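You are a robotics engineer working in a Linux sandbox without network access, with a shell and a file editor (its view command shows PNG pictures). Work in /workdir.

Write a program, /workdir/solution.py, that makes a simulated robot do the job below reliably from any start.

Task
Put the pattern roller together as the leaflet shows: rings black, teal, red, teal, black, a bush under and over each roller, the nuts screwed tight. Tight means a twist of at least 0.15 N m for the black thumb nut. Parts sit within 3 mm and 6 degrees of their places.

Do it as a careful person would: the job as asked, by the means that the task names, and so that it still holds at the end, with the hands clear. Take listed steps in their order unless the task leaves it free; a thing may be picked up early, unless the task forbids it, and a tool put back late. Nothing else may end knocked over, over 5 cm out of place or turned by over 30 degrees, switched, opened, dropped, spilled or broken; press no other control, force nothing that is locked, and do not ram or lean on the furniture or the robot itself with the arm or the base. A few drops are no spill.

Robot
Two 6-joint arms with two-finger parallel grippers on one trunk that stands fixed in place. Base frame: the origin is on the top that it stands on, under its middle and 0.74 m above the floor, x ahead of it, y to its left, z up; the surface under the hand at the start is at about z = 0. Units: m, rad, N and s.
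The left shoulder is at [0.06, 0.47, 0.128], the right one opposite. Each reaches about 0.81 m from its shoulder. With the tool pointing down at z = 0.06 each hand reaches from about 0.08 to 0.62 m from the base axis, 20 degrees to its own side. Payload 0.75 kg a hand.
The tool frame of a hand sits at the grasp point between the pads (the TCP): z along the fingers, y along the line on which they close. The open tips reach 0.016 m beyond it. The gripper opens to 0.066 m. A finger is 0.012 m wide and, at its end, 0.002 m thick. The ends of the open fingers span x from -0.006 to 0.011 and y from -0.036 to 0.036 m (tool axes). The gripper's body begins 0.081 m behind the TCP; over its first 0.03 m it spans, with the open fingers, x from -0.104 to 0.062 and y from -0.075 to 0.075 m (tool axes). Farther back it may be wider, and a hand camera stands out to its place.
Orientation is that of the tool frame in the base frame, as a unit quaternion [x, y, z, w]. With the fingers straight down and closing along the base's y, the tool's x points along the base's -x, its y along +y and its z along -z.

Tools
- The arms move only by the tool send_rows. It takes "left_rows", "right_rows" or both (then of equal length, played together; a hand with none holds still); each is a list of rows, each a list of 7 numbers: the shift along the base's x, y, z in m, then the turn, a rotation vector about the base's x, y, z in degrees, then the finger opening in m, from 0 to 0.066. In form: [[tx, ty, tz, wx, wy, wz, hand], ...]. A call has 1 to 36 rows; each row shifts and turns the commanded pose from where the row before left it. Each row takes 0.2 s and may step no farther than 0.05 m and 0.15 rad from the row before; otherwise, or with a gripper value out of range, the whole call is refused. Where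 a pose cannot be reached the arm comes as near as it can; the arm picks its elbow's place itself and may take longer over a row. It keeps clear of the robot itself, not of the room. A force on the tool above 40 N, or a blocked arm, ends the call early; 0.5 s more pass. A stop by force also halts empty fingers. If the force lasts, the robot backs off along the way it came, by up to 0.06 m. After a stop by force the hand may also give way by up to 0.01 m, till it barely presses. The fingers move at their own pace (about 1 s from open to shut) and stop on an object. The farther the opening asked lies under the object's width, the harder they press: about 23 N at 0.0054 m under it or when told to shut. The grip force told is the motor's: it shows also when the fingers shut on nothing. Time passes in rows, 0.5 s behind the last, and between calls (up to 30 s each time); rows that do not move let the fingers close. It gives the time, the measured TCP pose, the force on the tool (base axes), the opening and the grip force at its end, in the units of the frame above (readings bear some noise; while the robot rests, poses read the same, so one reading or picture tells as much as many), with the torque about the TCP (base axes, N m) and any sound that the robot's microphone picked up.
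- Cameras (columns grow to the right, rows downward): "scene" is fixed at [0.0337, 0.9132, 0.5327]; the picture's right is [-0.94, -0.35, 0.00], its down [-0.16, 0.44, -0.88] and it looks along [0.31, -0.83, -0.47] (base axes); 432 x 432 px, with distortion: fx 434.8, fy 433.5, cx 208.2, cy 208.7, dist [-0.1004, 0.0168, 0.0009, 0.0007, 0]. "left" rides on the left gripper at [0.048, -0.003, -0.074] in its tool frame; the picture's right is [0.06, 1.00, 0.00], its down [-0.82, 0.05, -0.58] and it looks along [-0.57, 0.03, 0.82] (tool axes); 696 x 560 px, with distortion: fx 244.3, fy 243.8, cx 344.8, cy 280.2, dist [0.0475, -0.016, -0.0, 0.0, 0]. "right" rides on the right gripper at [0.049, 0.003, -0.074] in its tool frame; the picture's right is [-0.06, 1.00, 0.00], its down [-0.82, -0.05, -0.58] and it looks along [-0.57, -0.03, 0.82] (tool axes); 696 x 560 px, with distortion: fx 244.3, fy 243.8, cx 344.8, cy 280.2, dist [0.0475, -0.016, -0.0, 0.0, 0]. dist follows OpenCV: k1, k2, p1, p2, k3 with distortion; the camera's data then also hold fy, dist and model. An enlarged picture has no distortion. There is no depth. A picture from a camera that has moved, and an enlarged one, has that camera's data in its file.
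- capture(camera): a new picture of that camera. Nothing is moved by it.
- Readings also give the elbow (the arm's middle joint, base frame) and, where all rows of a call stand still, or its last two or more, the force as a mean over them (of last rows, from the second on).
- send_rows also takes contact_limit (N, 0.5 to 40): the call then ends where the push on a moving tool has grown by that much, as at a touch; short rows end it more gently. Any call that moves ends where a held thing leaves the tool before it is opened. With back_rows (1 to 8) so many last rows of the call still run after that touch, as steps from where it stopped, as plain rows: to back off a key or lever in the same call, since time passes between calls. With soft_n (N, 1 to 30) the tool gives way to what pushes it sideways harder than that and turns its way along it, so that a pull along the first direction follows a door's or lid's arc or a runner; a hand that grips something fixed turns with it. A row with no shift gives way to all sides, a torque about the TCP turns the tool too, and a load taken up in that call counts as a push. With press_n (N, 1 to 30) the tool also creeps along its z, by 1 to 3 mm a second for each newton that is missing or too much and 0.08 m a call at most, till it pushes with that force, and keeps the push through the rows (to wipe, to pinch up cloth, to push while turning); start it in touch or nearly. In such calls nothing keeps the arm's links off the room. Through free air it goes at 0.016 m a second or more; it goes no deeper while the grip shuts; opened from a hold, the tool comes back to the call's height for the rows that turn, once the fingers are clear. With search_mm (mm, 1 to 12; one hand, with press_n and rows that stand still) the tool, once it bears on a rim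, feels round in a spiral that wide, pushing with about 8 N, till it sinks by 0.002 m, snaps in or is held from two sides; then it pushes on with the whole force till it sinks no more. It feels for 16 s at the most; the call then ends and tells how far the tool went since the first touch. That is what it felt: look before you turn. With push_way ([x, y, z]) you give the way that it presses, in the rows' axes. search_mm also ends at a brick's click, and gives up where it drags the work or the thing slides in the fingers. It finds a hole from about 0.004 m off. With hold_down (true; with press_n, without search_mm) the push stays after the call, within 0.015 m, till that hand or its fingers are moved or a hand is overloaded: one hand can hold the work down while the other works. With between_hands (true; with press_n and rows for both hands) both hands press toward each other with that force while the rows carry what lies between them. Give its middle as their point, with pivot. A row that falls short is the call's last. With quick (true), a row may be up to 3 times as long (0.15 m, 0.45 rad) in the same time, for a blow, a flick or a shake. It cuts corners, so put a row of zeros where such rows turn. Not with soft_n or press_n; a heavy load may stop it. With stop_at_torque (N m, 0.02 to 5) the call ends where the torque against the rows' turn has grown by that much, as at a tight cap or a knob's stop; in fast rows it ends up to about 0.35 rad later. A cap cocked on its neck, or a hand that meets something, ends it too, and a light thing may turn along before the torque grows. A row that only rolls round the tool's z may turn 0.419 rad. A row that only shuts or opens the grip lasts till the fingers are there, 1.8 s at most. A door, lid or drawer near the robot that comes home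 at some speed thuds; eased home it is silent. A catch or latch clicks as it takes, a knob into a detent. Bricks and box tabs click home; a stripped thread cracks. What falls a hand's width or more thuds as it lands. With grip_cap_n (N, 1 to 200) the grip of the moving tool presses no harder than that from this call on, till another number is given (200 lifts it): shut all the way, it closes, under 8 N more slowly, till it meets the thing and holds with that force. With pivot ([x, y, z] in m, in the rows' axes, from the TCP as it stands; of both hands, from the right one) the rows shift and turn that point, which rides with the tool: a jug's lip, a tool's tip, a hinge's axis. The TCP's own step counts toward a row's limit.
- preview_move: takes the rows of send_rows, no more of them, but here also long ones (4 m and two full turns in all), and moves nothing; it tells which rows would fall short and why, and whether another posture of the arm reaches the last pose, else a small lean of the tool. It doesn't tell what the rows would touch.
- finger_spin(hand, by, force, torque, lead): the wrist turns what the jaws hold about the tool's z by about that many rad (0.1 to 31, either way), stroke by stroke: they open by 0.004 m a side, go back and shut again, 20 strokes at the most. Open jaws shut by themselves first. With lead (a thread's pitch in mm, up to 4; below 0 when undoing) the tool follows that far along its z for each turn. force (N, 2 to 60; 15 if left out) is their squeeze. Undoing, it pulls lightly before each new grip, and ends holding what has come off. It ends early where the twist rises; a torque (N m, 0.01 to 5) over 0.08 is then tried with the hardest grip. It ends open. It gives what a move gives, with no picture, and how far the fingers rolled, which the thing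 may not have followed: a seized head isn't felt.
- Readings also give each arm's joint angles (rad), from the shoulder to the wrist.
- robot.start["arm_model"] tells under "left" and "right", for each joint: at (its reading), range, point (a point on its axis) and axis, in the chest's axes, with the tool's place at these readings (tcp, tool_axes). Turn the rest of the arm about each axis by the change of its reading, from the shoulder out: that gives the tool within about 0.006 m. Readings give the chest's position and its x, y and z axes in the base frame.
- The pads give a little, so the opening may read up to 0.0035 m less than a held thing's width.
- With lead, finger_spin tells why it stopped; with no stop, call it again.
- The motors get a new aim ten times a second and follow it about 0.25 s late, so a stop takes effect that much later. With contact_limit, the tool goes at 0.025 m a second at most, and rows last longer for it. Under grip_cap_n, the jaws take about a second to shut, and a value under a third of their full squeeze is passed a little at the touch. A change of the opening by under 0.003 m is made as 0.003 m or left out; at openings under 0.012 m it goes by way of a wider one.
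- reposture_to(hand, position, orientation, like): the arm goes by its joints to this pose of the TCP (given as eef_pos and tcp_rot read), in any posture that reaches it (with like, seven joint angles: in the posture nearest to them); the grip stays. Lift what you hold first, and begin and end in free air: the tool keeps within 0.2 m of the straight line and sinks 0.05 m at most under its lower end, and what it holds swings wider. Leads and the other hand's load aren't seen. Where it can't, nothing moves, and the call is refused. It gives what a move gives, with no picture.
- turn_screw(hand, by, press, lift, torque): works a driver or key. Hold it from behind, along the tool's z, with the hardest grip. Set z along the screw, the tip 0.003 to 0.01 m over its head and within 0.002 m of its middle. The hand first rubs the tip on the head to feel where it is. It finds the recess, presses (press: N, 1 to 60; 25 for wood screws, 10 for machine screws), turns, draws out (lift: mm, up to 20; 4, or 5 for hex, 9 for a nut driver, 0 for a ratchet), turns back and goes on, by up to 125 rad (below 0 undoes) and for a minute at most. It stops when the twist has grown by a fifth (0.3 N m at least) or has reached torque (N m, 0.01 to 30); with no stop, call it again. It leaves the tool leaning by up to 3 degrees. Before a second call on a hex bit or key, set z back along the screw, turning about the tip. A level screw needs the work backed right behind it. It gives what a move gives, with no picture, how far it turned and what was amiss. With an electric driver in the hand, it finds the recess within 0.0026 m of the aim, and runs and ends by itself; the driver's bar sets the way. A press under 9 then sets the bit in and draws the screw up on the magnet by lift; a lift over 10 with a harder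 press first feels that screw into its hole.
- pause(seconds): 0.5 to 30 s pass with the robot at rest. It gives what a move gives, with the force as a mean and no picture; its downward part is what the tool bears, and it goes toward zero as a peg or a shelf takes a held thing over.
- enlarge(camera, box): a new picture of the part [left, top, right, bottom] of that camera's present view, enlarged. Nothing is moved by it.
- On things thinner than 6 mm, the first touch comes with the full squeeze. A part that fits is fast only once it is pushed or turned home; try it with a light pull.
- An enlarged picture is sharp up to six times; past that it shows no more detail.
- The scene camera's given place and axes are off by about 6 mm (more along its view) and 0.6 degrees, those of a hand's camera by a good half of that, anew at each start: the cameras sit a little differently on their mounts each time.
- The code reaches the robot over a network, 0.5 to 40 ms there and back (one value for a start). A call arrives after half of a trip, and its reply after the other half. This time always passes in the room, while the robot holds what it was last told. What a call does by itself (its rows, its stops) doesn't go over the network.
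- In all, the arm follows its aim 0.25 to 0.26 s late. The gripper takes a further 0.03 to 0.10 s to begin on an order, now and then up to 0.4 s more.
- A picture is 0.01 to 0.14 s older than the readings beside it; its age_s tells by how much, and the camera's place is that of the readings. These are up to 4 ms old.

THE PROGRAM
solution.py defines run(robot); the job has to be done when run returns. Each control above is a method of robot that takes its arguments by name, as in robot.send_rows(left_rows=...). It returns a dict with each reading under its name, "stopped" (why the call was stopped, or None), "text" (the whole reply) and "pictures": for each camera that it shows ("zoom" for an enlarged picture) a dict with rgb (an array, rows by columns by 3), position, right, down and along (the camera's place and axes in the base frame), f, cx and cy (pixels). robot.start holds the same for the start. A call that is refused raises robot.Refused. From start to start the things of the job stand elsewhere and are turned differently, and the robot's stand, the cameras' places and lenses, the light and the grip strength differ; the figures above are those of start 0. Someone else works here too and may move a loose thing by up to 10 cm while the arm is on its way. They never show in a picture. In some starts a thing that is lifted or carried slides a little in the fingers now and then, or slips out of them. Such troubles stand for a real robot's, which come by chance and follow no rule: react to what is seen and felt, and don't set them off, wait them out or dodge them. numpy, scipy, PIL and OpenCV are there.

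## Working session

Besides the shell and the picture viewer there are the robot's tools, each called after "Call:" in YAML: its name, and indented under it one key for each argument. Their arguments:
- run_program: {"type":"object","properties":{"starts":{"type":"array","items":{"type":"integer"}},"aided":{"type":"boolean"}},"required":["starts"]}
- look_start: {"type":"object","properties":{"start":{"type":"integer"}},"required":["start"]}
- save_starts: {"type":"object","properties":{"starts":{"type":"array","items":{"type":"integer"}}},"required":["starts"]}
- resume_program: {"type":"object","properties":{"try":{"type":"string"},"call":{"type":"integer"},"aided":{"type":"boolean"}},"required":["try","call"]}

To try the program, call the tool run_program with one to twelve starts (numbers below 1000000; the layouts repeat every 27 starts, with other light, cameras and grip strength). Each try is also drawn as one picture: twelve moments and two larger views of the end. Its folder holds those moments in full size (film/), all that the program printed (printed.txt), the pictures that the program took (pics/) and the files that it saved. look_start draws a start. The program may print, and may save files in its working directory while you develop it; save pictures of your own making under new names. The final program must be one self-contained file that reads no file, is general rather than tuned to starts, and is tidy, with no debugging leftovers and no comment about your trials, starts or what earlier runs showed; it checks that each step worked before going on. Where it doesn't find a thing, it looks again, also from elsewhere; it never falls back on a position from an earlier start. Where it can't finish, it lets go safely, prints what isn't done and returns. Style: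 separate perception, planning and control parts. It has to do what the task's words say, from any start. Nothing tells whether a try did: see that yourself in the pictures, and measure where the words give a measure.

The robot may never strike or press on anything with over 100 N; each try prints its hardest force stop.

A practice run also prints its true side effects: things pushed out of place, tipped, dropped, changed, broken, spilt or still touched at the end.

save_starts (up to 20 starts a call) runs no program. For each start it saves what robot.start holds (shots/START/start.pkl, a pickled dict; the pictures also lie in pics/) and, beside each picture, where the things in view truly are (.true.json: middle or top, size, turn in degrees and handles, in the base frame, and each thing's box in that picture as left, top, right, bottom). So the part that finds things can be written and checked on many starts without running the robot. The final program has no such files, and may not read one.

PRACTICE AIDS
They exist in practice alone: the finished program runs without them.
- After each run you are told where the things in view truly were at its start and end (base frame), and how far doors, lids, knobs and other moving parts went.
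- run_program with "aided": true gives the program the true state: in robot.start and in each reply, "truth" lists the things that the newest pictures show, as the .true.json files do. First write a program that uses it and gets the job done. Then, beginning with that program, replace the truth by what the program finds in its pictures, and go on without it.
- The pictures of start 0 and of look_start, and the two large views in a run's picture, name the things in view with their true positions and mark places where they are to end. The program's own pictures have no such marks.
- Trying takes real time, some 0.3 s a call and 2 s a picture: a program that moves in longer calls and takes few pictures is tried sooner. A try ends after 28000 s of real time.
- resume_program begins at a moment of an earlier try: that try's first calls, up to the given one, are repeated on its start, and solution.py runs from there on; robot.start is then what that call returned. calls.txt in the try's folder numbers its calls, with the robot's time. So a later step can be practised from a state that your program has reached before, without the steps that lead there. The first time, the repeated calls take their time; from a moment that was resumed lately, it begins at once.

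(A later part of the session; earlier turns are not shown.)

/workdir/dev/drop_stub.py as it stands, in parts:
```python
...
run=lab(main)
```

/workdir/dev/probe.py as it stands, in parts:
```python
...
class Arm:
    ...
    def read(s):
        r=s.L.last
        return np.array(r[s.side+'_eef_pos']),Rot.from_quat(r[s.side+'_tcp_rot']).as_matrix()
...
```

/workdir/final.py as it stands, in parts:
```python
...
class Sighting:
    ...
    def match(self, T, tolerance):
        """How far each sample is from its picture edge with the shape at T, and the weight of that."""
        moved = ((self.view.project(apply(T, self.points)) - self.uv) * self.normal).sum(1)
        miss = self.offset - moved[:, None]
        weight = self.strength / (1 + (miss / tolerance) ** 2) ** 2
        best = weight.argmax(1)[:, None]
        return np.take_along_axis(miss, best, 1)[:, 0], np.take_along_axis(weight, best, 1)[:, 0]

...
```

```bash
cd /workdir; for s in 38 42 46 50 57 62; do echo "--- $s"; grep -E "DROP|^[a-z].*: |Trouble" runs/041_start$s/out.txt | cut -c1-130 | tail -32; done
```

```text
--- 38
 184 p29 DROP white bush 0.013 [ 80.5 307.   85.1] 0.000
white bush, middle rod: the left arm was held up: test drop
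 206 p33 DROP white bush 0.052 [206.8 284.6 102.9] 0.000
white bush, middle rod: the left arm was held up: test drop
 282 p46 DROP black ring 0.076 [-46.1 292.6 104.1] 0.000
black ring, end rod: the left arm was held up: test drop
 303 p50 DROP black ring 0.092 [ 34.2 161.5 144.4] 0.000
black ring, end rod: the left arm was held up: test drop
 520 p83 DROP black ring 0.023 [ 30.6 174.   96. ] 0.000
black ring, end rod: the left arm was held up: test drop
 730 p117 DROP handle 0.092 [ -60.9 -270.6  178. ] 0.000
handle, square post: the right arm was held up: test drop
1074 p156 DROP thumb nut 0.046 [-94.5 -31.  102. ] 0.000
thumb nut, end rod: the left arm was held up: test drop
1104 p162 DROP thumb nut 0.031 [ -68.4 -334.2   75.7] 0.000
thumb nut, end rod: the right arm was held up: test drop
thumb nut, end rod: the thumb nut isn't where it was
1364 p189 DROP thumb nut 0.027 [ -48.4 -324.9   82.9] 0.000
thumb nut, square post: the right arm was held up: test drop
1397 p196 DROP thumb nut 0.077 [ -38.  -316.1  119.9] 0.000
thumb nut, square post: the right arm was held up: test drop
--- 42
black ring, end rod: the black ring isn't where it was
black ring, end rod: the black ring isn't where it was
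 328 p53 DROP teal ring 0.092 [-127.1   58.4  139.1] 0.000
teal ring, end rod: the left arm was held up: test drop
 463 p78 DROP black ring 0.019 [ 90.6 200.2  83.4] 0.000
black ring, end rod: the left arm was held up: test drop
 529 p90 DROP foam roller 0.086 [  77.6 -136.1  260.7] 0.000
foam roller, middle rod: the left arm was held up: test drop
 562 p96 DROP foam roller 0.047 [  88.5 -156.4  183.6] 0.000
foam roller, middle rod: the right arm was held up: test drop
 789 p130 DROP side plate 0.078 [106.2  -4.9 174.3] 0.000
side plate, middle rod: the right arm was held up: test drop
 826 p137 DROP side plate 0.039 [ 93.4  -2.9 131.2] 0.000
side plate, middle rod: the left arm was held up: test drop
thumb nut, middle rod: the thumb nut has missed its stud
1117 p174 DROP thumb nut 0.052 [ -15.  -293.   121.3] 0.000
thumb nut, end rod: the right arm was held up: test drop
1142 p180 DROP thumb nut 0.020 [ 108.5 -295.7   91.3] 0.000
thumb nut, end rod: the right arm was held up: test drop
1168 p186 DROP thumb nut 0.075 [ -12.8 -292.8  134.3] 0.000
thumb nut, end rod: the right arm was held up: test drop
1249 p200 DROP thumb nut 0.093 [-85.2 -16.8 156. ] 0.000
thumb nut, end rod: the left arm was held up: test drop
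thumb nut, end rod: the thumb nut isn't where it was
1331 p215 DROP thumb nut 0.038 [-119.4  -31.   114.5] 0.000
thumb nut, end rod: the left arm was held up: test drop
--- 46
 181 p30 DROP white bush 0.033 [152.9 258.9  81. ] 0.000
white bush, middle rod: the left arm was held up: test drop
black ring, end rod: the black ring isn't where it was
black ring, end rod: the black ring isn't where it was
 398 p64 DROP teal ring 0.081 [-14.7 180.9 121.4] 0.000
teal ring, end rod: the left arm was held up: test drop
 432 p70 DROP teal ring 0.080 [  0.4 159.8 139.2] 0.000
teal ring, end rod: the left arm was held up: test drop
 489 p77 DROP teal ring 0.039 [-11.7 183.3  95.8] 0.000
teal ring, end rod: the left arm was held up: test drop
 592 p93 DROP black ring 0.070 [-57.1 320.   93.8] 0.000
black ring, end rod: the left arm was held up: test drop
 801 p128 DROP handle 0.048 [-152.1 -154.3  191.9] 0.000
handle, square post: the right arm was held up: test drop
 858 p137 DROP handle 0.057 [-203.1 -164.7  118.4] 0.000
handle, square post: the right arm was held up: test drop
 918 p147 DROP handle 0.081 [-158.8 -129.4  118.4] 0.000
handle, square post: the left arm was held up: test drop
 974 p155 DROP handle 0.067 [-163.2 -137.5  142.6] 0.000
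handle, square post: the left arm was held up: test drop
1034 p164 DROP handle 0.040 [-167.7 -128.6  106.1] 0.000
handle, square post: the right arm was held up: test drop
1149 p181 DROP handle 0.030 [-166.  -118.1   75. ] 0.000
handle, square post: the left arm was held up: test drop
handle, square post: no handle was found
handle, square post: no handle was found
handle, square post: no handle was found
handle, square post: no handle was found
handle, square post: no handle was found
handle, square post: no handle was found
    raise Trouble(f"one step kept failing ({task})")
lab.Trouble: one step kept failing (handle, square post)
--- 50
red ring, end rod: the left arm was held up: test drop
 505 p81 DROP black ring 0.078 [ 80.6 187.9 118. ] 0.000
black ring, end rod: the left arm was held up: test drop
 572 p93 DROP foam roller 0.048 [   9.4 -164.1  167.1] 0.000
foam roller, middle rod: the left arm was held up: test drop
 661 p106 DROP white bush 0.069 [ 93.1 273.9  91.8] 0.000
white bush, end rod: the left arm was held up: test drop
 719 p118 DROP white bush 0.050 [106.5 245.3  81.4] 0.000
white bush, middle rod: the left arm was held up: test drop
 783 p130 DROP handle 0.039 [ -48.7 -217.   217.9] 0.000
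handle, square post: the right arm was held up: test drop
 813 p135 DROP handle 0.063 [ -24.5 -209.2  192.6] 0.000
handle, square post: the right arm was held up: test drop
 938 p154 DROP side plate 0.052 [ 99.5  -5.7 132.9] 0.000
side plate, middle rod: the left arm was held up: test drop
thumb nut, middle rod: the thumb nut isn't where it was
thumb nut, middle rod: the fingers missed the thumb nut
thumb nut, middle rod: the thumb nut isn't on its stud
thumb nut, end rod: the thumb nut has missed its stud
thumb nut, end rod: the fingers missed the thumb nut
thumb nut, end rod: the thumb nut isn't on its stud
thumb nut, end rod: the thumb nut isn't where it was
thumb nut, end rod: no thumb nut was found
thumb nut, end rod: no thumb nut was found
thumb nut, end rod: no thumb nut was found
thumb nut, end rod: no thumb nut was found
thumb nut, end rod: no thumb nut was found
thumb nut, end rod: no thumb nut was found
thumb nut, end rod: no thumb nut was found
thumb nut, end rod: no thumb nut was found
    raise Trouble(f"one step kept failing ({task})")
lab.Trouble: one step kept failing (thumb nut, end rod)
--- 57
 215 p35 DROP white bush 0.081 [ 95.  180.9 141.9] 0.000
white bush, middle rod: the left arm was held up: test drop
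 290 p48 DROP black ring 0.089 [ 21.2 116.2 166.9] 0.000
black ring, end rod: the left arm was held up: test drop
 452 p73 DROP teal ring 0.029 [-52.7 222.7  95.8] 0.000
teal ring, end rod: the left arm was held up: test drop
foam roller, middle rod: the foam roller isn't where it was
foam roller, middle rod: the foam roller isn't where it was
 818 p137 DROP thumb nut 0.033 [-117.2 -245.4   68.5] 0.000
thumb nut, middle rod: the right arm was held up: test drop
thumb nut, middle rod: the right arm was held up: out of reach
1238 p179 DROP thumb nut 0.029 [-101.7 -239.6   82.7] 0.000
thumb nut, square post: the right arm was held up: test drop
--- 62
white bush, end rod: there is no clear way
white bush, end rod: there is no clear way
 602 p92 DROP foam roller 0.068 [ 141.  -165.2  186.9] 0.000
foam roller, middle rod: the right arm was held up: test drop
 638 p98 DROP foam roller 0.014 [ 149.6 -184.2  176.4] 0.000
foam roller, middle rod: the right arm was held up: test drop
 706 p110 DROP foam roller 0.050 [ 131.7 -138.5  163. ] 0.000
foam roller, middle rod: the right arm was held up: test drop
 775 p122 DROP foam roller 0.084 [ 137.4 -178.9  247.1] 0.000
foam roller, middle rod: the right arm was held up: test drop
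 852 p135 DROP foam roller 0.032 [ 128.5 -138.3  151.2] 0.000
foam roller, middle rod: the left arm was held up: test drop
 989 p158 DROP white bush 0.092 [  32.5 -118.3  138.6] 0.000
white bush, middle rod: the right arm was held up: test drop
1150 p186 DROP thumb nut 0.072 [  23.  -362.5  138.3] 0.000
thumb nut, middle rod: the right arm was held up: test drop
1172 p192 DROP thumb nut 0.041 [ 159.1 -280.1   84.8] 0.000
thumb nut, middle rod: the right arm was held up: test drop
1241 p206 DROP thumb nut 0.086 [-104.9  -21.3  163.2] 0.000
thumb nut, middle rod: the left arm was held up: test drop
```

```bash
cd /workdir; awk '/== side plate/{f=1} f' runs/041_start50/out.txt | cut -c1-230 | head -130
```

```text
 910 p150 == side plate middle rod
 910 p150 step 11 call 549 cpu 141
 921 p152 examine side plate [(0.91, 0)] [124.8   0.1  28.8]
 921 p152 plan left 0.050 [-0.3  0.  -1. ] 0.053 0.022
 929 p153 before 0.86 301 [ 0.6 -0.1  0.4] [0.2 0.1 0.1]
 930 p153 settled 0 0.84 -0.43
 932 p153 at part [ 1.3 -0.5  1.4]
 933 p153 grip 39.30 19.70
 934 p154 held 0.84 279 [-0.6  0.2  0.7] [ 0.   0.  -0.1]
 938 p154 DROP side plate 0.052 [ 99.5  -5.7 132.9] 0.000
side plate, middle rod: the left arm was held up: test drop
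 956 p159 examine side plate [(0.84, 1)] [123.5  -0.5  28.8]
 956 p159 plan left 0.050 [-0.3  0.  -1. ] 0.053 0.022
 963 p160 before 0.87 300 [ 0.5 -0.   0.5] [ 0.2 -0.8  0.1]
 968 p160 settled 2 0.77 -0.43
 969 p160 at part [-0.2 -0.6 -0.9]
 970 p160 grip 39.30 20.00
 972 p161 held 0.84 278 [-0.2  0.2  1. ] [-0.1 -0.1  0.3]
 974 p163 held 0.78 281 [ 0.  -0.2  0. ] [-0.2 -0.   0.2]
 974 p163 cage 0.83 62 [-0.  -0.9  0.6] [-0.  0. -0.]
 977 p163 above [-2.6 -2.2 13.4]
 983 p163 settled 3 0.61 -0.23
 984 p163 down [ 0.7  0.8 -0.8] [-1.1, 1.3, 0.0]
 985 p163 seat [0.5 0.8 0.3] [2.0, -4.3, 2.8] 0.000
 988 p163 left [1.2 0.8 3.7]
 988 p164 seated 0.75 243 [-0.6 -2.   0.1] [ 0.2 -0.1  0. ]
 988 p164 == thumb nut middle rod
 988 p164 step 12 call 598 cpu 145
thumb nut, middle rod: the thumb nut isn't where it was
1000 p167 examine thumb nut [(0.77, 1), (0.76, 1), (0.64, 70), (0.62, 71), (0.56, 131)] [  37.3 -280.8   28.3]
1004 p169 examine thumb nut [(0.79, 1), (0.79, 1), (0.78, 1), (0.58, 65), (0.52, 100)] [  36.9 -282.4   26.4]
1004 p169 restage right (0, 0.0) True [-120.  -40.   30.] 0.070 [-0.2  0.  -1. ]
1009 p170 before 0.81 110 [-0.   0.1  0.6] [-0.1  0.6 -0.4]
1013 p170 settled 2 0.83 0.16
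1015 p170 at part [-0.8 -0.9 -0.4]
1016 p170 grip 23.10 19.90
1017 p171 held 0.79 70 [-0.8 -0.   1. ] [0.2 0.1 0. ]
1023 p173 held 0.81 71 [-0.1  0.1  0.2] [-0.7 -1.4  0.2]
1026 p173 settled 0 0.17 -0.89
1030 p173 left [-0.1  1.  -1.7]
1043 p175 examine thumb nut [(0.76, 0), (0.76, 0), (0.63, 70), (0.59, 73), (0.54, 131)] [-120.   -36.7   28.1]
1047 p177 examine thumb nut [(0.79, 0), (0.79, 0), (0.79, 0), (0.54, 84), (0.52, 77)] [-120.3  -38.4   25.7]
1047 p177 plan left 0.020 [ 0.  0. -1.] 0.037 0.022
1053 p178 before 0.78 110 [ 0.8 -0.1  0.6] [-0.3  0.3 -1.2]
1054 p178 settled 0 0.008 -0.036
1056 p178 at part [-0.3  0.2 -0.4]
1057 p178 grip 22.90 19.80
1058 p179 held 0.75 80 [0.2 0.1 1.1] [-0.3 -0.6 -0.2]
1063 p181 held 0.57 101 [ 0.3  0.1 -0.4] [-0.2  0.6  0. ]
1063 p181 cage 0.69 39 [-0.1  0.2  0.3] [ 0.  0. -0.]
1065 p181 above [-1.  -1.3 16. ]
1073 p181 settled 4 0.43 -0.85
1074 p181 on stud [-0.3  0.4  8.8] -2.60
1079 p181 started [ 0.8  4.2 10.7]
1079 p182 held 0.56 119 [ 0.4 -0.2 -0.9] [ 0.5  1.2 -0. ]
1079 p182 offset 0.44 2.53 [(0.44, array([2.2, 0.7, 2.4])), (0.25, array([ 0.2, -0.6, -0.8]))]
1087 p182 settled 0 0.54 -1.06
1088 p182 at nut 0 1.08 [-0.3  1.2  1.1]
1093 p182 turned 0 0.13 [-4 -5] 2.80 21.40 [-2.6  1.1 12.6]
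1100 p182 settled 0 0.59 0.34
1102 p182 at nut 0 2.97 [-0.5  0.5  2.5]
1103 p182 turned 1 0.10 [-4 -5] -2.80 0.000 [ 0.1  1.6 14.2]
thumb nut, middle rod: the fingers missed the thumb nut
1106 p184 nut again 0.18 114 [-3.  -1.5  5.6]
thumb nut, middle rod: the thumb nut isn't on its stud
1116 p186 examine thumb nut [(0.67, 2), (0.66, 3), (0.58, 71), (0.58, 72), (0.54, 135)] [ 100.5 -418.1   28.2]
1121 p188 examine thumb nut [(0.75, 0), (0.75, 0), (0.75, 0), (0.56, 63), (0.52, 77)] [ 101.2 -416.6   27.2]
1121 p188 restage right (0, 0.0) True [-120.  -40.   30.] 0.060 [-0.2  0.  -1. ]
1126 p189 before 0.73 109 [ 0.6 -0.5 -0. ] [-0.3  0.  -0. ]
1128 p189 settled 0 0.81 -0.33
1129 p189 at part [1.2 0.  0.4]
1130 p189 grip 22.50 19.90
1132 p190 held 0.80 67 [-1.  -0.1  1.2] [ 0.3  0.7 -0. ]
1142 p192 held 0.86 67 [-0.3  0.   0.7] [ 0.3 -0.7 -0.1]
1146 p192 settled 0 1.42 -0.30
1150 p192 left [-0.   0.3 -1.4]
1163 p194 examine thumb nut [(0.78, 0), (0.76, 0), (0.65, 72), (0.56, 132), (0.55, 73)] [-119.   -38.9   27.7]
1167 p196 examine thumb nut [(0.8, 0), (0.8, 0), (0.8, 0), (0.54, 77), (0.49, 84)] [-119.5  -40.2   25.7]
1167 p196 plan left 0.020 [ 0.  0. -1.] 0.037 0.022
1172 p197 before 0.79 110 [ 0.8 -0.6  1.2] [-0.5  0.3  0.2]
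1174 p197 settled 0 0.83 1.29
1175 p197 at part [ 0.3 -1.   0.1]
1176 p197 grip 22.90 19.80
1178 p198 held 0.79 65 [0.4 0.1 1.9] [ 0.3 -0.6 -0.1]
1181 p200 held 0.52 101 [-0.4  0.   0.4] [-0.  -0.6  0.1]
1181 p200 cage 0.70 47 [-0.2  0.8  0.2] [0.  0.  0.1]
1183 p200 above [ 1.9  0.7 10.8]
1188 p200 settled 2 0.51 -0.30
1189 p200 on stud [-0.4 -0.3  6.9] -2.60
1194 p200 started [-2.4  0.2  9.1]
1194 p201 held 0.54 117 [ 2.5 -0.2 -2.4] [2.  3.1 0.1]
1194 p201 offset 0.67 1.90 [(0.67, array([ 1.6, -0.6,  1.8])), (0.17, array([ 1.2, -0.1,  1.4]))]
1201 p201 settled 0 0.38 -0.79
1202 p201 at nut 0 -1.10 [-0.1  0.7 -1.1]
1208 p201 turned 0 0.10 [1 1] 2.80 23.10 [-1.6  1.2  9.7]
1218 p201 settled 2 0.64 -1.70
1219 p201 at nut 0 0.11 [-0.3  1.2  0.1]
1223 p201 turned 1 0.089 [1 1 4] 2.80 23.10 [0.3 2.9 9.6]
1232 p201 settled 1 1.01 0.30
1233 p201 at nut 0 -0.39 [-1.4  1.3 -0.4]
1237 p201 turned 2 0.073 [1 1 4 5] 2.80 23.10 [-2.6  2.2  8.4]
1246 p201 settled 1 0.47 0.016
1247 p201 at nut 0 0.89 [0.1 1.  0.9]
1263 p201 turned 3 0.073 [ 5  6  2  3  8  8  4  4 10  4  3  7  2  8] 2.80 23.10 [0.5 2.7 7.8]
1272 p201 settled 1 0.47 0.71
1273 p201 at nut 0 0.30 [-0.6  0.5  0.3]
1292 p201 turned 4 0.073 [4 6 3 7 2 1 4 4 2 8 7 9 5 4] 2.80 22.50 [-2.1  1.8  8. ]
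1300 p201 settled 1 0.34 0.51
1301 p201 at nut 0 0.30 [0.1 0.8 0.3]
1321 p201 turned 5 0.089 [16 23 22 21 20 21 20 24 19 16 17 16 20 30] 2.70 22.70 [0.1 1.2 9.1]
1324 p202 seated 0.57 113 [ 0.6 -0.1  3.3] [-0.6 -0.9  6.8]
1324 p202 == thumb nut end rod
1324 p202 step 13 call 842 cpu 157
1338 p204 examine thumb nut [(0.74, 91), (0.73, 90), (0.49, 86), (0.43, 127), (0.42, 85)] [   7.5 -489.3   14.2]
1345 p206 examine thumb nut [(0.74, 91), (0.73, 87), (0.73, 90), (0.73, 87), (0.56, 88)] [   7.2 -489.8   11.2]
1345 p206 restage right (90, 0.0) False [ 100. -260.   30.] 3.06 [ 0.  1. -0.]
1355 p207 before 0.85 86 [-0.  -0.1  1.4] [-0.1 -0.7  0.7]
1356 p207 settled 0 0.97 0.51
1358 p207 at part [0.3 0.3 0.6]
1359 p207 grip 19.30 20.10
1360 p208 held 0.77 46 [ 0.1 -0.2 -0.2] [ 0.4 -1.1  0.2]
1363 p210 held 0.90 47 [-0.2  0.1  0.6] [ 0.6 -0.8 -0. ]
1366 p210 settled 0 0.64 0.020
1370 p210 left [-0.7  0.4 -0.6]
1373 p212 examine thumb nut [(0.93, 85), (0.93, 85), (0.5, 93), (0.48, 146), (0.47, 135)] [  99.2 -263.4   28.7]
1377 p214 examine thumb nut [(0.91, 86), (0.9, 86), (0.9, 86), (0.49, 89), (0.49, 82)] [ 100.8 -264.1   28.6]
1377 p214 restage right (0, 0.0) True [-120.  -40.   30.] 0.64 [ 0.8  0.  -0.6]
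1389 p215 before 0.76 111 [-2.6  1.7 -0.4] [0.9 1.3 0.7]
1391 p215 settled 0 0.72 0.63
1392 p215 at part [-1.   0.9  0.4]
```

```bash
cd /workdir; cat dev/mv.py; cat dev/mont.py
```

```text
"mv.py RUN idx,idx cols scale gain : montage of the program's pictures with the best fits drawn"
import sys; sys.path.insert(0,'/workdir/dev')
from lab import *
from mont import mont
def loadpic(path):
    P=json.load(open(path[:-4]+'.json')); P['rgb']=np.array(Image.open(path).convert('RGB')); return P
def files_of(run): return [f for f in sorted(glob.glob(run+'/pics/*.png'),key=lambda f:int(os.path.basename(f).split('_')[0])) if not os.path.basename(f).startswith('000_')]
def getview(run,n,V):
    v=View(loadpic(files_of(run)[-len(V):][n-1])); d=V[n]; v.T=d['T']; v.q=d['q']; v.opening=d['opening']; Fingers(v.opening).mask(v,v.T@inverse(d['mount'])); v.info=d; return v
if __name__=='__main__':
    run=sorted(glob.glob(f'/workdir/runs/{sys.argv[1]}*'))[0]; V,F=pickle.load(open(run+'/views.pkl','rb')); fs=[]; os.makedirs('/tmp/o',exist_ok=True)
    for n in map(int,sys.argv[2].split(',')):
        v=getview(run,abs(n),V); img=(255*(v.rgb/255)**.7).astype(np.uint8)
        for key,(sc,c,T,T0) in [x for x in F.get(n,{}).items() if x[0][0] in SHAPES]:
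            img=draw(v,SHAPES[key[0]],v.T@T,img); u=np.clip(v.project(apply(v.T@T,[0,0,0])),20,(640,540)).astype(int); cv2.putText(img,'%s %.2f'%(key[0][:3],sc),tuple(map(int,u)),0,.55,(0,255,255),2)
        fs.append(f'/tmp/o/p{n}.png'); Image.fromarray(img).save(fs[-1])
    mont(fs,'/workdir/pics/m.png',int(sys.argv[3]) if len(sys.argv)>3 else 3,float(sys.argv[4]) if len(sys.argv)>4 else .7,float(sys.argv[5]) if len(sys.argv)>5 else 1)
import sys,glob
from PIL import Image, ImageDraw
def mont(files,out,cols=2,scale=1.0,gain=1.0):
    ims=[Image.open(f).convert('RGB') for f in files]
    w=int(max(i.width for i in ims)*scale); h=int(max(i.height for i in ims)*scale)
    W=Image.new('RGB',(w*cols,h*((len(ims)+cols-1)//cols)))
    for k,(m,f) in enumerate(zip(ims,files)):
        if gain!=1: m=m.point(lambda v:int(255*(v/255)**(1/gain)))
        m=m.resize((int(m.width*scale),int(m.height*scale)),Image.LANCZOS); ImageDraw.Draw(m).text((3,3),f.split('/')[-1],fill=(255,255,0))
        W.paste(m,((k%cols)*w,(k//cols)*h))
    W.save(out)
if __name__=='__main__':
    run=glob.glob(f'/workdir/runs/{sys.argv[1]}*')[0]
    fs=[glob.glob(f'{run}/pics/{int(i):03d}_*.png')[0] for i in sys.argv[2].split(',')]
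    mont(fs,'/workdir/pics/m.png',int(sys.argv[3]) if len(sys.argv)>3 else 2,float(sys.argv[4]) if len(sys.argv)>4 else 1,float(sys.argv[5]) if len(sys.argv)>5 else 1)
```

```bash
cd /workdir; awk '/== side plate/{f=1} f' runs/041_start50/out.txt | cut -c1-230 | sed -n 131,200p; python dev/mv.py 041_start50 181,182,184,201,202,200 3 0.75
```

```text
1393 p215 grip 23.10 20.10
1394 p216 held 0.84 71 [0.3 0.1 1.1] [-0.3 -4.9 -0.3]
1400 p218 held 0.90 70 [ 0.1 -0.1 -0.2] [-0.   0.2 -0.2]
1408 p218 settled 0 1.52 1.47
1412 p218 left [-2.   0.8 -1.5]
1428 p220 examine thumb nut [(0.78, 0), (0.67, 13), (0.61, 73), (0.55, 131), (0.55, 74)] [-118.6  -43.5   27. ]
1432 p222 examine thumb nut [(0.8, 0), (0.8, 0), (0.71, 5), (0.56, 69), (0.51, 80)] [-119.3  -44.4   25.4]
1432 p222 plan left 0.020 [ 0.  0. -1.] 0.037 0.022
1437 p223 before 0.78 111 [ 0.9 -0.7  0.9] [-0.4  0.2  0.8]
1439 p223 settled 0 0.80 0.13
1440 p223 at part [0.5 0.3 0.2]
1441 p223 grip 23.10 20.10
1442 p224 held 0.77 82 [0.3 0.1 1.1] [ 0.2 -0.7 -0.1]
1446 p226 held 0.67 102 [ 0.1  0.1 -0.2] [-0.3  0.3 -0.2]
1446 p226 cage 0.73 31 [-0.1  0.5  0.4] [0. 0. 0.]
1448 p226 above [-1.2  0.8 14. ]
1451 p226 settled 1 0.24 -0.022
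1452 p226 on stud [0.2 0.1 7.1] -2.55
1458 p226 started [-2.2 -1.7  8.7]
1458 p227 held 0.40 120 [-2.6  0.1  0.5] [-1.6 -4.6 -0.3]
1458 p227 offset 0.080 1.81 [(0.08, array([-0.7,  1.2,  3. ])), (0.05, array([0.1, 0.3, 2. ]))]
thumb nut, end rod: the thumb nut has missed its stud
1467 p229 held 0.43 108 [ 0.2 -0.1 -2.5] [-1.7 -0.7 -0.1]
1467 p229 cage 0.66 29 [-0.3  0.7  0.5] [0. 0. 0.]
1469 p229 above [-0.4  1.  14.2]
1476 p229 settled 4 0.21 -0.21
1478 p229 on stud [ 1.  -1.   8.6] -2.54
1483 p229 started [3.1 1.3 5. ]
1483 p230 held 0.49 111 [-0.3 -0.   0.5] [1.4 0.7 0.5]
1483 p230 offset 0.43 1.64 [(0.43, array([-0.6,  1.3, -2.1])), (0.41, array([-0.7,  0.2, -2. ]))]
1490 p230 settled 0 0.61 -0.082
1493 p230 at nut 0 14.58 [ 0.5  0.4 14.5]
1494 p230 turned 0 0.10 [] -2.80 0.000 [-2.8 -4.9 24.4]
thumb nut, end rod: the fingers missed the thumb nut
1497 p232 nut again 0.19 112 [0.5 0.6 2.8]
thumb nut, end rod: the thumb nut isn't on its stud
1507 p234 examine thumb nut [(0.41, 87), (0.39, 89), (0.29, 88), (0.29, 92), (0.28, 92)] [  45.5 -519.1   12.2]
1513 p236 examine thumb nut [(0.32, 95), (0.31, 93), (0.28, 85), (0.27, 93), (0.24, 148)] [  47.5 -517.5   11.5]
1517 p238 examine thumb nut [(0.3, 94), (0.28, 95), (0.28, 79), (0.28, 80), (0.24, 89)] [  45.6 -518.5   12.4]
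thumb nut, end rod: the thumb nut isn't where it was
thumb nut, end rod: no thumb nut was found
thumb nut, end rod: no thumb nut was found
thumb nut, end rod: no thumb nut was found
thumb nut, end rod: no thumb nut was found
thumb nut, end rod: no thumb nut was found
thumb nut, end rod: no thumb nut was found
thumb nut, end rod: no thumb nut was found
thumb nut, end rod: no thumb nut was found
Traceback (most recent call last):
  File "/workdir/dev/lab.py", line 68, in run
    try: f(job)
         ~^^^^^
  File "solution.py", line 6, in main
    try: job.clear_round_cage(); job.do(STEPS); job.go_over_nuts()
                                 ~~~~~~^^^^^^^
  File "/workdir/src/60_job.py", line 630, in do
    self.do_step(*step)
    ~~~~~~~~~~~~^^^^^^^
  File "/workdir/dev/lab.py", line 54, in _do_step
    return _ds(s,*step)
  File "/workdir/src/60_job.py", line 607, in do_step
    self.persist(f"{shape.name}, {STUD_NAMES[stud]}", lambda: self.mount(seat, shape, count))
    ~~~~~~~~~~~~^^^^^^^^^^^^^^^^^^^^^^^^^^^^^^^^^^^^^^^^^^^^^^^^^^^^^^^^^^^^^^^^^^^^^^^^^^^^^
  File "/workdir/src/60_job.py", line 585, in persist
    raise Trouble(f"one step kept failing ({task})")
lab.Trouble: one step kept failing (thumb nut, end rod)
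1919 p334 end cpu 220
```

View /workdir/pics/m.png

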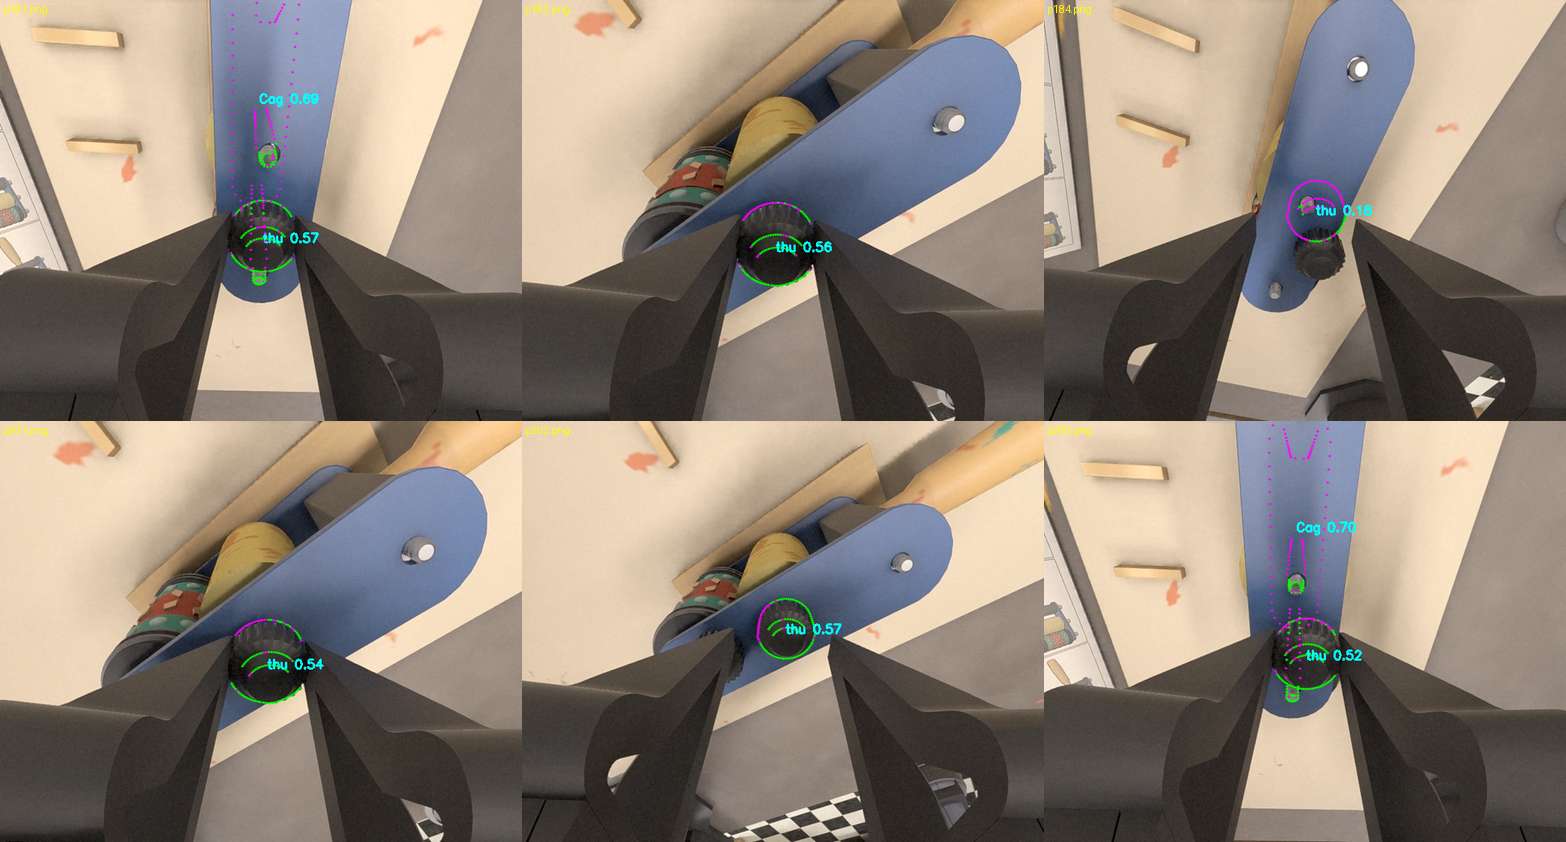

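```bash
cd /workdir; cat > dev/nutstat2.py <<'EOF'
import re,glob,sys,numpy as np
rows=[]
num=lambda s: [float(x) for x in re.findall(r'-?\d+\.?\d*(?:e-?\d+)?',s)]
for f in sorted(glob.glob('/workdir/runs/0[34][0-9]_start*/out.txt')):
    L=open(f).read().split('\n'); run=f.split('/')[-2]
    if int(run[:3])<32: continue
    for i,l in enumerate(L):
        if ' on stud ' in l:
            on=num(l.split('on stud')[1])[:3]; st=off=None; res='?'; held=None; sc=None
            for m in L[i+1:i+60]:
                if ' started ' in m and st is None: st=num(m.split('started')[1])[:3]
                elif ' held ' in m and held is None and st: held=num(m.split('held')[1])
                elif ' offset ' in m and off is None: v=num(m.split('offset')[1]); sc,off=v[0],v[1]
                elif 'missed its stud' in m: res='REFUSED'; break
                elif 'fingers missed' in m or "doesn't get tight" in m: res='LOST'; break
                elif ' seated ' in m: res='ok'; break
                elif ' on stud ' in m or re.match('^[a-z].*: ',m): res='other:'+m[-40:]; break
            rows.append((run,on,st,held,sc,off,res))
ok=[r for r in rows if r[-1]=='ok' and r[2] and r[3] and r[5] is not None]
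print(len(rows),len(ok))
P=lambda a: np.round(np.percentile(a,(0,2,10,50,90,98,100)),1)
print('on z',P([r[1][2] for r in ok])); print('st z',P([r[2][2] for r in ok])); print('dz',P([r[2][2]-r[1][2] for r in ok])); print('st xy',P([np.hypot(*r[2][:2]) for r in ok])); print('off',P([r[5] for r in ok])); print('score',P([10*r[4] for r in ok]))
print('foot z after',P([r[2][2]-r[3][4] for r in ok]))
for r in rows:
    if r[-1]!='ok': print(r[0],'on',r[1],'st',r[2],'held',r[3] and r[3][2:5],'sc',r[4],'off',r[5],r[6])
EOF
python dev/nutstat2.py; grep -n "class Nut\|^NUT\|ON_TABLE\|^FLOORS\|^PLATE_TOP\|^TIP\|SHOULDER\b.*=\|^FIXTURES\|^POSTS\|^WORK_AREA" src/*.py
```

```text
129 107
on z [ 6.   6.5  7.1  7.9  8.8  9.6 10.6]
st z [ 6.1  7.1  8.   9.8 11.6 12.7 13.1]
dz [-1.5 -0.6  0.5  1.8  3.6  4.2  5.1]
st xy [0.1 0.4 0.7 1.6 3.  4.2 4.4]
off [1.000e-01 4.000e-01 8.000e-01 1.700e+00 1.554e+02 1.797e+02 1.840e+02]
score [0.2 1.  5.6 6.8 7.9 9.5 9.6]
foot z after [ 6.9  7.4  8.5 10.1 11.9 13.2 13.6]
033_start139 on [-0.6, -1.3, 6.9] st [0.7, -1.8, 6.2] held [1.1, -0.2, -2.2] sc 0.67 off 103.0 REFUSED
033_start139 on [0.6, -0.6, 8.4] st [0.1, -2.9, 2.6] held [0.1, -0.1, -2.8] sc 0.65 off 106.0 REFUSED
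033_start139 on [-0.0, -0.9, 7.0] st [-0.8, -1.1, 6.6] held [1.5, -0.1, -2.4] sc 0.69 off 111.0 REFUSED
033_start139 on [-0.8, -0.6, 7.8] st [-3.3, -1.8, 6.6] held [2.9, 0.1, -1.1] sc 0.72 off 118.0 REFUSED
033_start139 on [-0.8, -0.9, 7.5] st [-0.1, -1.9, 7.2] held [1.4, 0.0, -1.6] sc 0.65 off 106.0 REFUSED
033_start162 on [-0.4, -0.4, 8.3] st [-2.2, 0.0, 9.2] held [-1.6, -0.0, 0.4] sc 0.04 off 177.0 REFUSED
033_start162 on [-0.0, 0.1, 8.4] st [-1.4, -0.8, 9.2] held [0.1, 0.1, -0.5] sc 0.03 off 175.0 REFUSED
033_start168 on [0.5, -0.1, 6.9] st [1.1, 0.1, 7.6] held [0.2, 0.0, -0.9] sc 0.75 off 117.0 other:e commanded pose is now the measured one
033_start169 on [-0.7, -1.4, 8.4] st [-1.9, -1.3, 11.5] held [0.7, 0.0, 1.0] sc 0.08 off 183.0 REFUSED
033_start169 on [-0.6, 0.8, 8.3] st [-1.0, 4.1, 14.3] held [-0.4, -0.0, 0.4] sc 0.1 off 192.0 REFUSED
035_start177 on [0.6, 0.2, 8.8] st [2.7, 2.6, 10.3] held [-0.7, 0.2, 0.0] sc 0.66 off 4.22 REFUSED
035_start178 on [-0.6, -1.4, 8.1] st [3.7, -0.8, 11.3] held [1.0, 0.1, -0.1] sc 0.08 off 1.09 REFUSED
035_start181 on [-0.9, 0.6, 9.5] st [-3.4, 1.7, 12.2] held [-0.1, 0.1, -0.1] sc 0.55 off 2.66 LOST
035_start181 on [1.7, 0.3, 12.1] st [4.5, 3.0, 9.1] held [-0.1, -0.1, 0.4] sc None off None other:umb nut can't be made out in the fingers
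035_start181 on [1.1, -0.3, 9.7] st [3.0, -0.4, 9.0] held [0.9, 0.2, -2.3] sc 0.77 off 3.47 REFUSED
035_start196 on [0.5, -1.1, 6.2] st None held None sc None off None other:e commanded pose is now the measured one
040_start41 on [0.6, -0.1, 8.9] st [3.4, 1.5, 11.9] held [-0.0, -0.0, -0.0] sc 0.56 off 2.71 LOST
040_start41 on [-1.7, -2.7, 8.4] st None held None sc None off None other:e commanded pose is now the measured one
041_start42 on [0.3, 0.5, 8.8] st [2.7, 2.4, 11.2] held [0.2, -0.0, -0.6] sc 0.61 off 3.45 REFUSED
041_start50 on [-0.3, 0.4, 8.8] st [0.8, 4.2, 10.7] held [0.4, -0.2, -0.9] sc 0.44 off 2.53 LOST
041_start50 on [0.2, 0.1, 7.1] st [-2.2, -1.7, 8.7] held [-2.6, 0.1, 0.5] sc 0.08 off 1.81 REFUSED
041_start50 on [1.0, -1.0, 8.6] st [3.1, 1.3, 5.0] held [-0.3, -0.0, 0.5] sc 0.43 off 1.64 LOST
src/25_shapes.py:11:BOARD_TOP, JIG_TOP, CAGE_FLOOR, SHOULDER, PLATE_TOP, TIP = 14 * MM, 36 * MM, 41 * MM, 156 * MM, 161 * MM, 168 * MM
src/25_shapes.py:18:POSTS = [SQUARE_POST, *RODS, *STUDS]
src/25_shapes.py:20:FIXTURES = [JIG, Box((-0.02, -0.073, JIG_TOP), (0.02, 0.073, CAGE_FLOOR)), HANDLE_PEG,
src/25_shapes.py:22:FLOORS = [Box((-0.6, -1.5, -0.5), (0.5, 1.5, 0)), BOARD]
src/25_shapes.py:28:WORK_AREA = Box((-0.26, -0.54, -1), (0.3, 0.54, 1))
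src/25_shapes.py:194:class Nut:
src/25_shapes.py:263:NUT, HANDLE, PLATE = Nut(), Handle(), SidePlate()
src/25_shapes.py:264:ON_TABLE = {NUT: Nut(outline=ANY), HANDLE: Handle(outline=ANY)}
src/35_parts.py:151:    return ON_TABLE.get(shape, shape) if T[2, 3] < BOARD_TOP + 6 * MM else shape
src/60_job.py:275:NUT_OPENING, ABOVE_NUT = NUT.width + 13 * MM, 15 * MM * EZ
```

```bash
cd /workdir; cat src/25_shapes.py | sed -n 95,265p
```

```text
    spacing, contrast, pale, solids = 5, 0.15, False, []
    TIP_NEAR, TIP_FAR, TIP_OUT = (8.15, -0.1, 16), (-1.74, -0.1, 16), (8.15, 1.6, 16)
    ROOT_FAR, ROOT_OUT = (-20.7, 5.17, -35), (16.1, 19.7, -25)
    BLADE = [TIP_NEAR, TIP_FAR, TIP_OUT, ROOT_OUT, ROOT_FAR, (-28, 7, -55), (16, 7, -45)]
    BASE = [ROOT_OUT, (19, 31, -36), (27, 33, -46), (28, 42, -66), (28, 7, -66), (-28, 7, -55), (-28, 7, -78), (-28, 42, -78)]

    def __init__(self, opening):
        self.opening = opening

    def corners(self, corners, side):
        return (np.array(corners) * MM + EY * self.opening / 2) * (1, side, 1)

    def edges(self, eye, step):
        rows = []
        for side in (-1, 1):
            near, far, out, root_far, root_out = self.corners(
                [self.TIP_NEAR, self.TIP_FAR, self.TIP_OUT, self.ROOT_FAR, self.ROOT_OUT], side)
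            rows += [line(0.9 * near + 0.1 * far, 0.9 * far + 0.1 * near, -side * EY, DARK, 1 * MM),
                     line(0.97 * far + 0.03 * root_far, root_far, -side * EY, DARK, 1.8 * MM),
                     line(0.95 * out + 0.05 * root_out, root_out, EX, DARK, 1.5 * MM)]
        return np.vstack(rows)

    def mask(self, view, tool):
        """Marks what the hand hides in a picture of its own camera."""
        rail = np.array([(x, y, z) for x in (-0.03, 0.033) for y in (-0.078, 0.078) for z in (-0.080, -0.11)])
        bodies = [self.corners(body, side) for body in (self.BLADE, self.BASE) for side in (-1, 1)]
        for corners in bodies + [rail]:
            mix = np.linspace(0, 1, 9)[:, None, None, None]
            X = apply(tool, (mix * corners[:, None] + (1 - mix) * corners[None]).reshape(-1, 3))
            X = X[(X - view.eye) @ view.T[:3, 2] > 4 * MM]
            if len(X) > 2:
                outline = cv2.convexHull(np.clip(view.project(X), -4000, 4000).astype(np.int32))
                cv2.fillConvexPoly(view.free, outline, 0)
        view.free = cv2.erode(view.free, np.ones((3 + 2 * int(view.focal[0] / 160),) * 2, np.uint8))


class Round:
    """A cylindrical part with a bore along z. Like every part, it has its origin in the middle of the bore."""

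    spacing, contrast, finest, bore, reversible = 4, 0.1, 0.17 * MM, 4.5 * MM, True

    def __init__(self, name, radius, height, cue, relief=0.0):
        self.name, self.cue, self.pale = name, cue, cue is WHITE
        self.radius, self.height, self.relief = radius * MM, height * MM, relief * MM
        self.width = 2 * (self.radius + self.relief)
        self.solids = [Cylinder(self.radius, -self.height / 2, self.height / 2)]
        self.hull = [Cylinder(self.width / 2, -self.height / 2, self.height / 2)]
        self.corners = revolved([(self.width / 2, -self.height / 2), (self.width / 2, self.height / 2)])

    def edges(self, eye, step):
        bearing, half = facing(eye, 0, 0, self.radius)
        rows = [] if self.relief else [limbs(eye, self.radius, -self.height / 2, self.height / 2, self.cue, step)]
        for way in (-1, 1):
            face = way * self.height / 2 * EZ
            if eye[2] * way > self.height / 2:
                rows += [arc(face, self.radius, self.cue, step, bearing + half, 2 * math.pi - 2 * half),
                         arc(face, self.radius, ANY, step, bearing - half, 2 * half), arc(face, self.bore, ANY, step / 2)]
            elif half > 0.05:
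                rows.append(arc(face, self.radius, self.cue, step * (3 if self.relief else 1), bearing - half, 2 * half))
                rows[-1][:, 8] = way
        return np.vstack(rows or [np.zeros((0, 12))])


class Ribbed(Round):
    """A ring with two ribs round it."""

    RIB = (1.7 * MM, 4.65 * MM)

    def __init__(self, *arguments, **options):
        super().__init__(*arguments, **options)
        profile = [(self.radius, self.height / 2), (self.width / 2, self.RIB[1])]
        self.outline = revolved([(radius, way * z) for radius, z in profile for way in (-1, 1)], 72)

    def edges(self, eye, step):
        way, (bearing, half) = math.copysign(1, eye[2]), facing(eye, 0, 0, self.radius)
        rows = [silhouette(eye, self.outline, ANY, step)]
        if abs(eye[2]) > self.height:
            face = way * self.height / 2 * EZ
            rows += [arc(face, self.bore, ANY, step / 2), arc(face, self.radius, self.cue, step, bearing + half, 2 * math.pi - 2 * half)]
            rows += [arc(way * z * EZ, radius, cue, 2 * step, bearing - 0.7 * half, 1.4 * half)
                     for z, radius, cue in ((self.RIB[1], self.radius, DARK), (self.RIB[0], self.width / 2, LIGHT)) if half > 0.05]
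        return np.vstack(rows)


class Squeezed:
    """A rubber ring between the fingers: thinner along a direction by a share, and thicker across it."""

    pale, solids = False, []

    def __init__(self, shape, direction, share):
        self.shape, self.spacing, self.contrast = shape, shape.spacing, shape.contrast
        self.warp = (1 + share / 2) * np.eye(3) - 1.5 * share * np.outer(direction, direction)

    def edges(self, eye, step):
        rows = self.shape.edges(np.linalg.solve(self.warp, eye), step)
        rows[:, :3] = rows[:, :3] @ self.warp
        return rows


class Nut:
    """A knurled base with a blind bore, under a conical cap."""

    name, cue, spacing, contrast, pale, finest, reversible = "thumb nut", DARK, 3, 0.1, False, 0.33 * MM, False
    height, width, bore = 20 * MM, 24.4 * MM, 3.25 * MM
    BASE = revolved(np.array([(10, -10), (11.7, -8.8), (11.7, 1.1), (10, 2.2), (6.8, 3.2)]) * MM)
    CAP = revolved(np.array([(6.8, 3.2), (8.5, 4.8), (6.4, 8.1), (0.1, 10)]) * MM)
    corners = np.vstack([BASE, CAP])
    solids, hull = [], [Cylinder(12.2 * MM, -10 * MM, 2 * MM), Cylinder(8.5 * MM, 2 * MM, 10 * MM)]

    def __init__(self, outline=DARK):
        self.outline = outline

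    def edges(self, eye, step):
        aside = unit(cross(EZ, eye)) * (11.7 + min(0.5, norm(unit(eye)[:2]))) * MM
        ridges = [side * aside + z * EZ for side in (-1, 1) for z in (-8.8 * MM, 1.1 * MM)]
        base, cap = silhouette(eye, np.vstack([self.BASE, ridges]), self.outline, step), silhouette(eye, self.CAP, self.outline, step)
        rows = [outside(base, cap), outside(cap, base)]
        if step < 1.3 * MM and unit(eye)[2] > 0.6:
            bearing = math.atan2(eye[1], eye[0])
            rows += [arc(z * MM * EZ, radius * MM, ANY, step, bearing - 1, 2) for radius, z in ((8.5, 4.8), (6.4, 8.1))]
        if eye[2] < -self.height:
            rows.append(arc(-self.height / 2 * EZ, self.bore, ANY, step / 2))
        return np.vstack(rows)


class Handle:
    """A square sleeve with a wooden grip along -y."""

    name, cue, spacing, contrast, pale, finest, reversible = "handle", DARK, 5, 0.1, False, 0.25 * MM, True
    height, width, bore = 115 * MM, 24 * MM, 6.85 * MM
    SLEEVE = Box(np.array([-11.65, -11.65, -57.2]) * MM, np.array([11.65, 11.65, 57.2]) * MM)
    ALONG_GRIP = pose(R=turn(EX * math.pi / 2))
    GRIP = apply(ALONG_GRIP, revolved(np.array([(9, 30), (12.3, 38), (13.2, 60), (14.1, 85), (13.6, 110), (12.1, 130), (9, 134)]) * MM))
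    solids = [SLEEVE, Placed(Cylinder(12 * MM, 38 * MM, 130 * MM), ALONG_GRIP), Placed(Cylinder(8.8 * MM, 0, 38 * MM), ALONG_GRIP)]
    hull = [SLEEVE, Placed(Cylinder(14 * MM, 34 * MM, 134 * MM), ALONG_GRIP), solids[2]]
    corners = np.vstack([SLEEVE.surface(1), GRIP])
    GRIP_MIDDLE, GRIP_SIZE = -80 * MM * EY, (27 * MM, 105 * MM)

    def __init__(self, outline=DARK):
        self.outline = outline

    def edges(self, eye, step):
        rows = [box_edges(eye, self.SLEEVE, self.outline, step, None), silhouette(eye, self.GRIP, YELLOW, step)]
        rows[1] = rows[1][rows[1][:, 1] < -33 * MM]
        if abs(eye[2]) > self.height / 2:
            rows.append(square(self.bore, math.copysign(self.SLEEVE.half[2], eye[2]), DARK, step))
        return np.vstack(rows)


class SidePlate:
    """A flat bar along y, with a hole for each stud."""

    name, cue, spacing, contrast, pale, finest, reversible = "side plate", BLUE, 5, 0.1, False, 0.2 * MM, True
    height, width, bore = 5 * MM, 39.6 * MM, 3.7 * MM
    solids = hull = [Box((-width / 2, -PITCH, -height / 2), (width / 2, PITCH, height / 2)),
                     Cylinder(width / 2, -height / 2, height / 2, 0, PITCH), Cylinder(width / 2, -height / 2, height / 2, 0, -PITCH)]
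    corners = np.vstack([solid.surface(5 * MM) for solid in hull[1:]])

    def edges(self, eye, step):
        face = math.copysign(self.height / 2, eye[2])
        holes = [arc(np.array([0, y, face]), self.bore, ANY, step / 2) for y in (-PITCH, 0, PITCH)]
        return np.vstack([slab_outline(eye, -self.height / 2, self.height / 2, BLUE, step), *holes])


BUSH, FOAM = Round("white bush", 11, 9, WHITE), Round("foam roller", 24.4, 96, YELLOW)
BLACK_RING = Ribbed("black ring", 25.7, 13, DARK, relief=1.35)
TEAL_RING, RED_RING = Round("teal ring", 26, 17, TEAL, relief=1.3), Round("red ring", 26, 36, RED, relief=1.3)
RINGS = (BLACK_RING, TEAL_RING, RED_RING)
NUT, HANDLE, PLATE = Nut(), Handle(), SidePlate()
ON_TABLE = {NUT: Nut(outline=ANY), HANDLE: Handle(outline=ANY)}
KIT = {FOAM: 1, RED_RING: 1, TEAL_RING: 2, PLATE: 1, HANDLE: 1, BLACK_RING: 2, BUSH: 4, NUT: 3}
```

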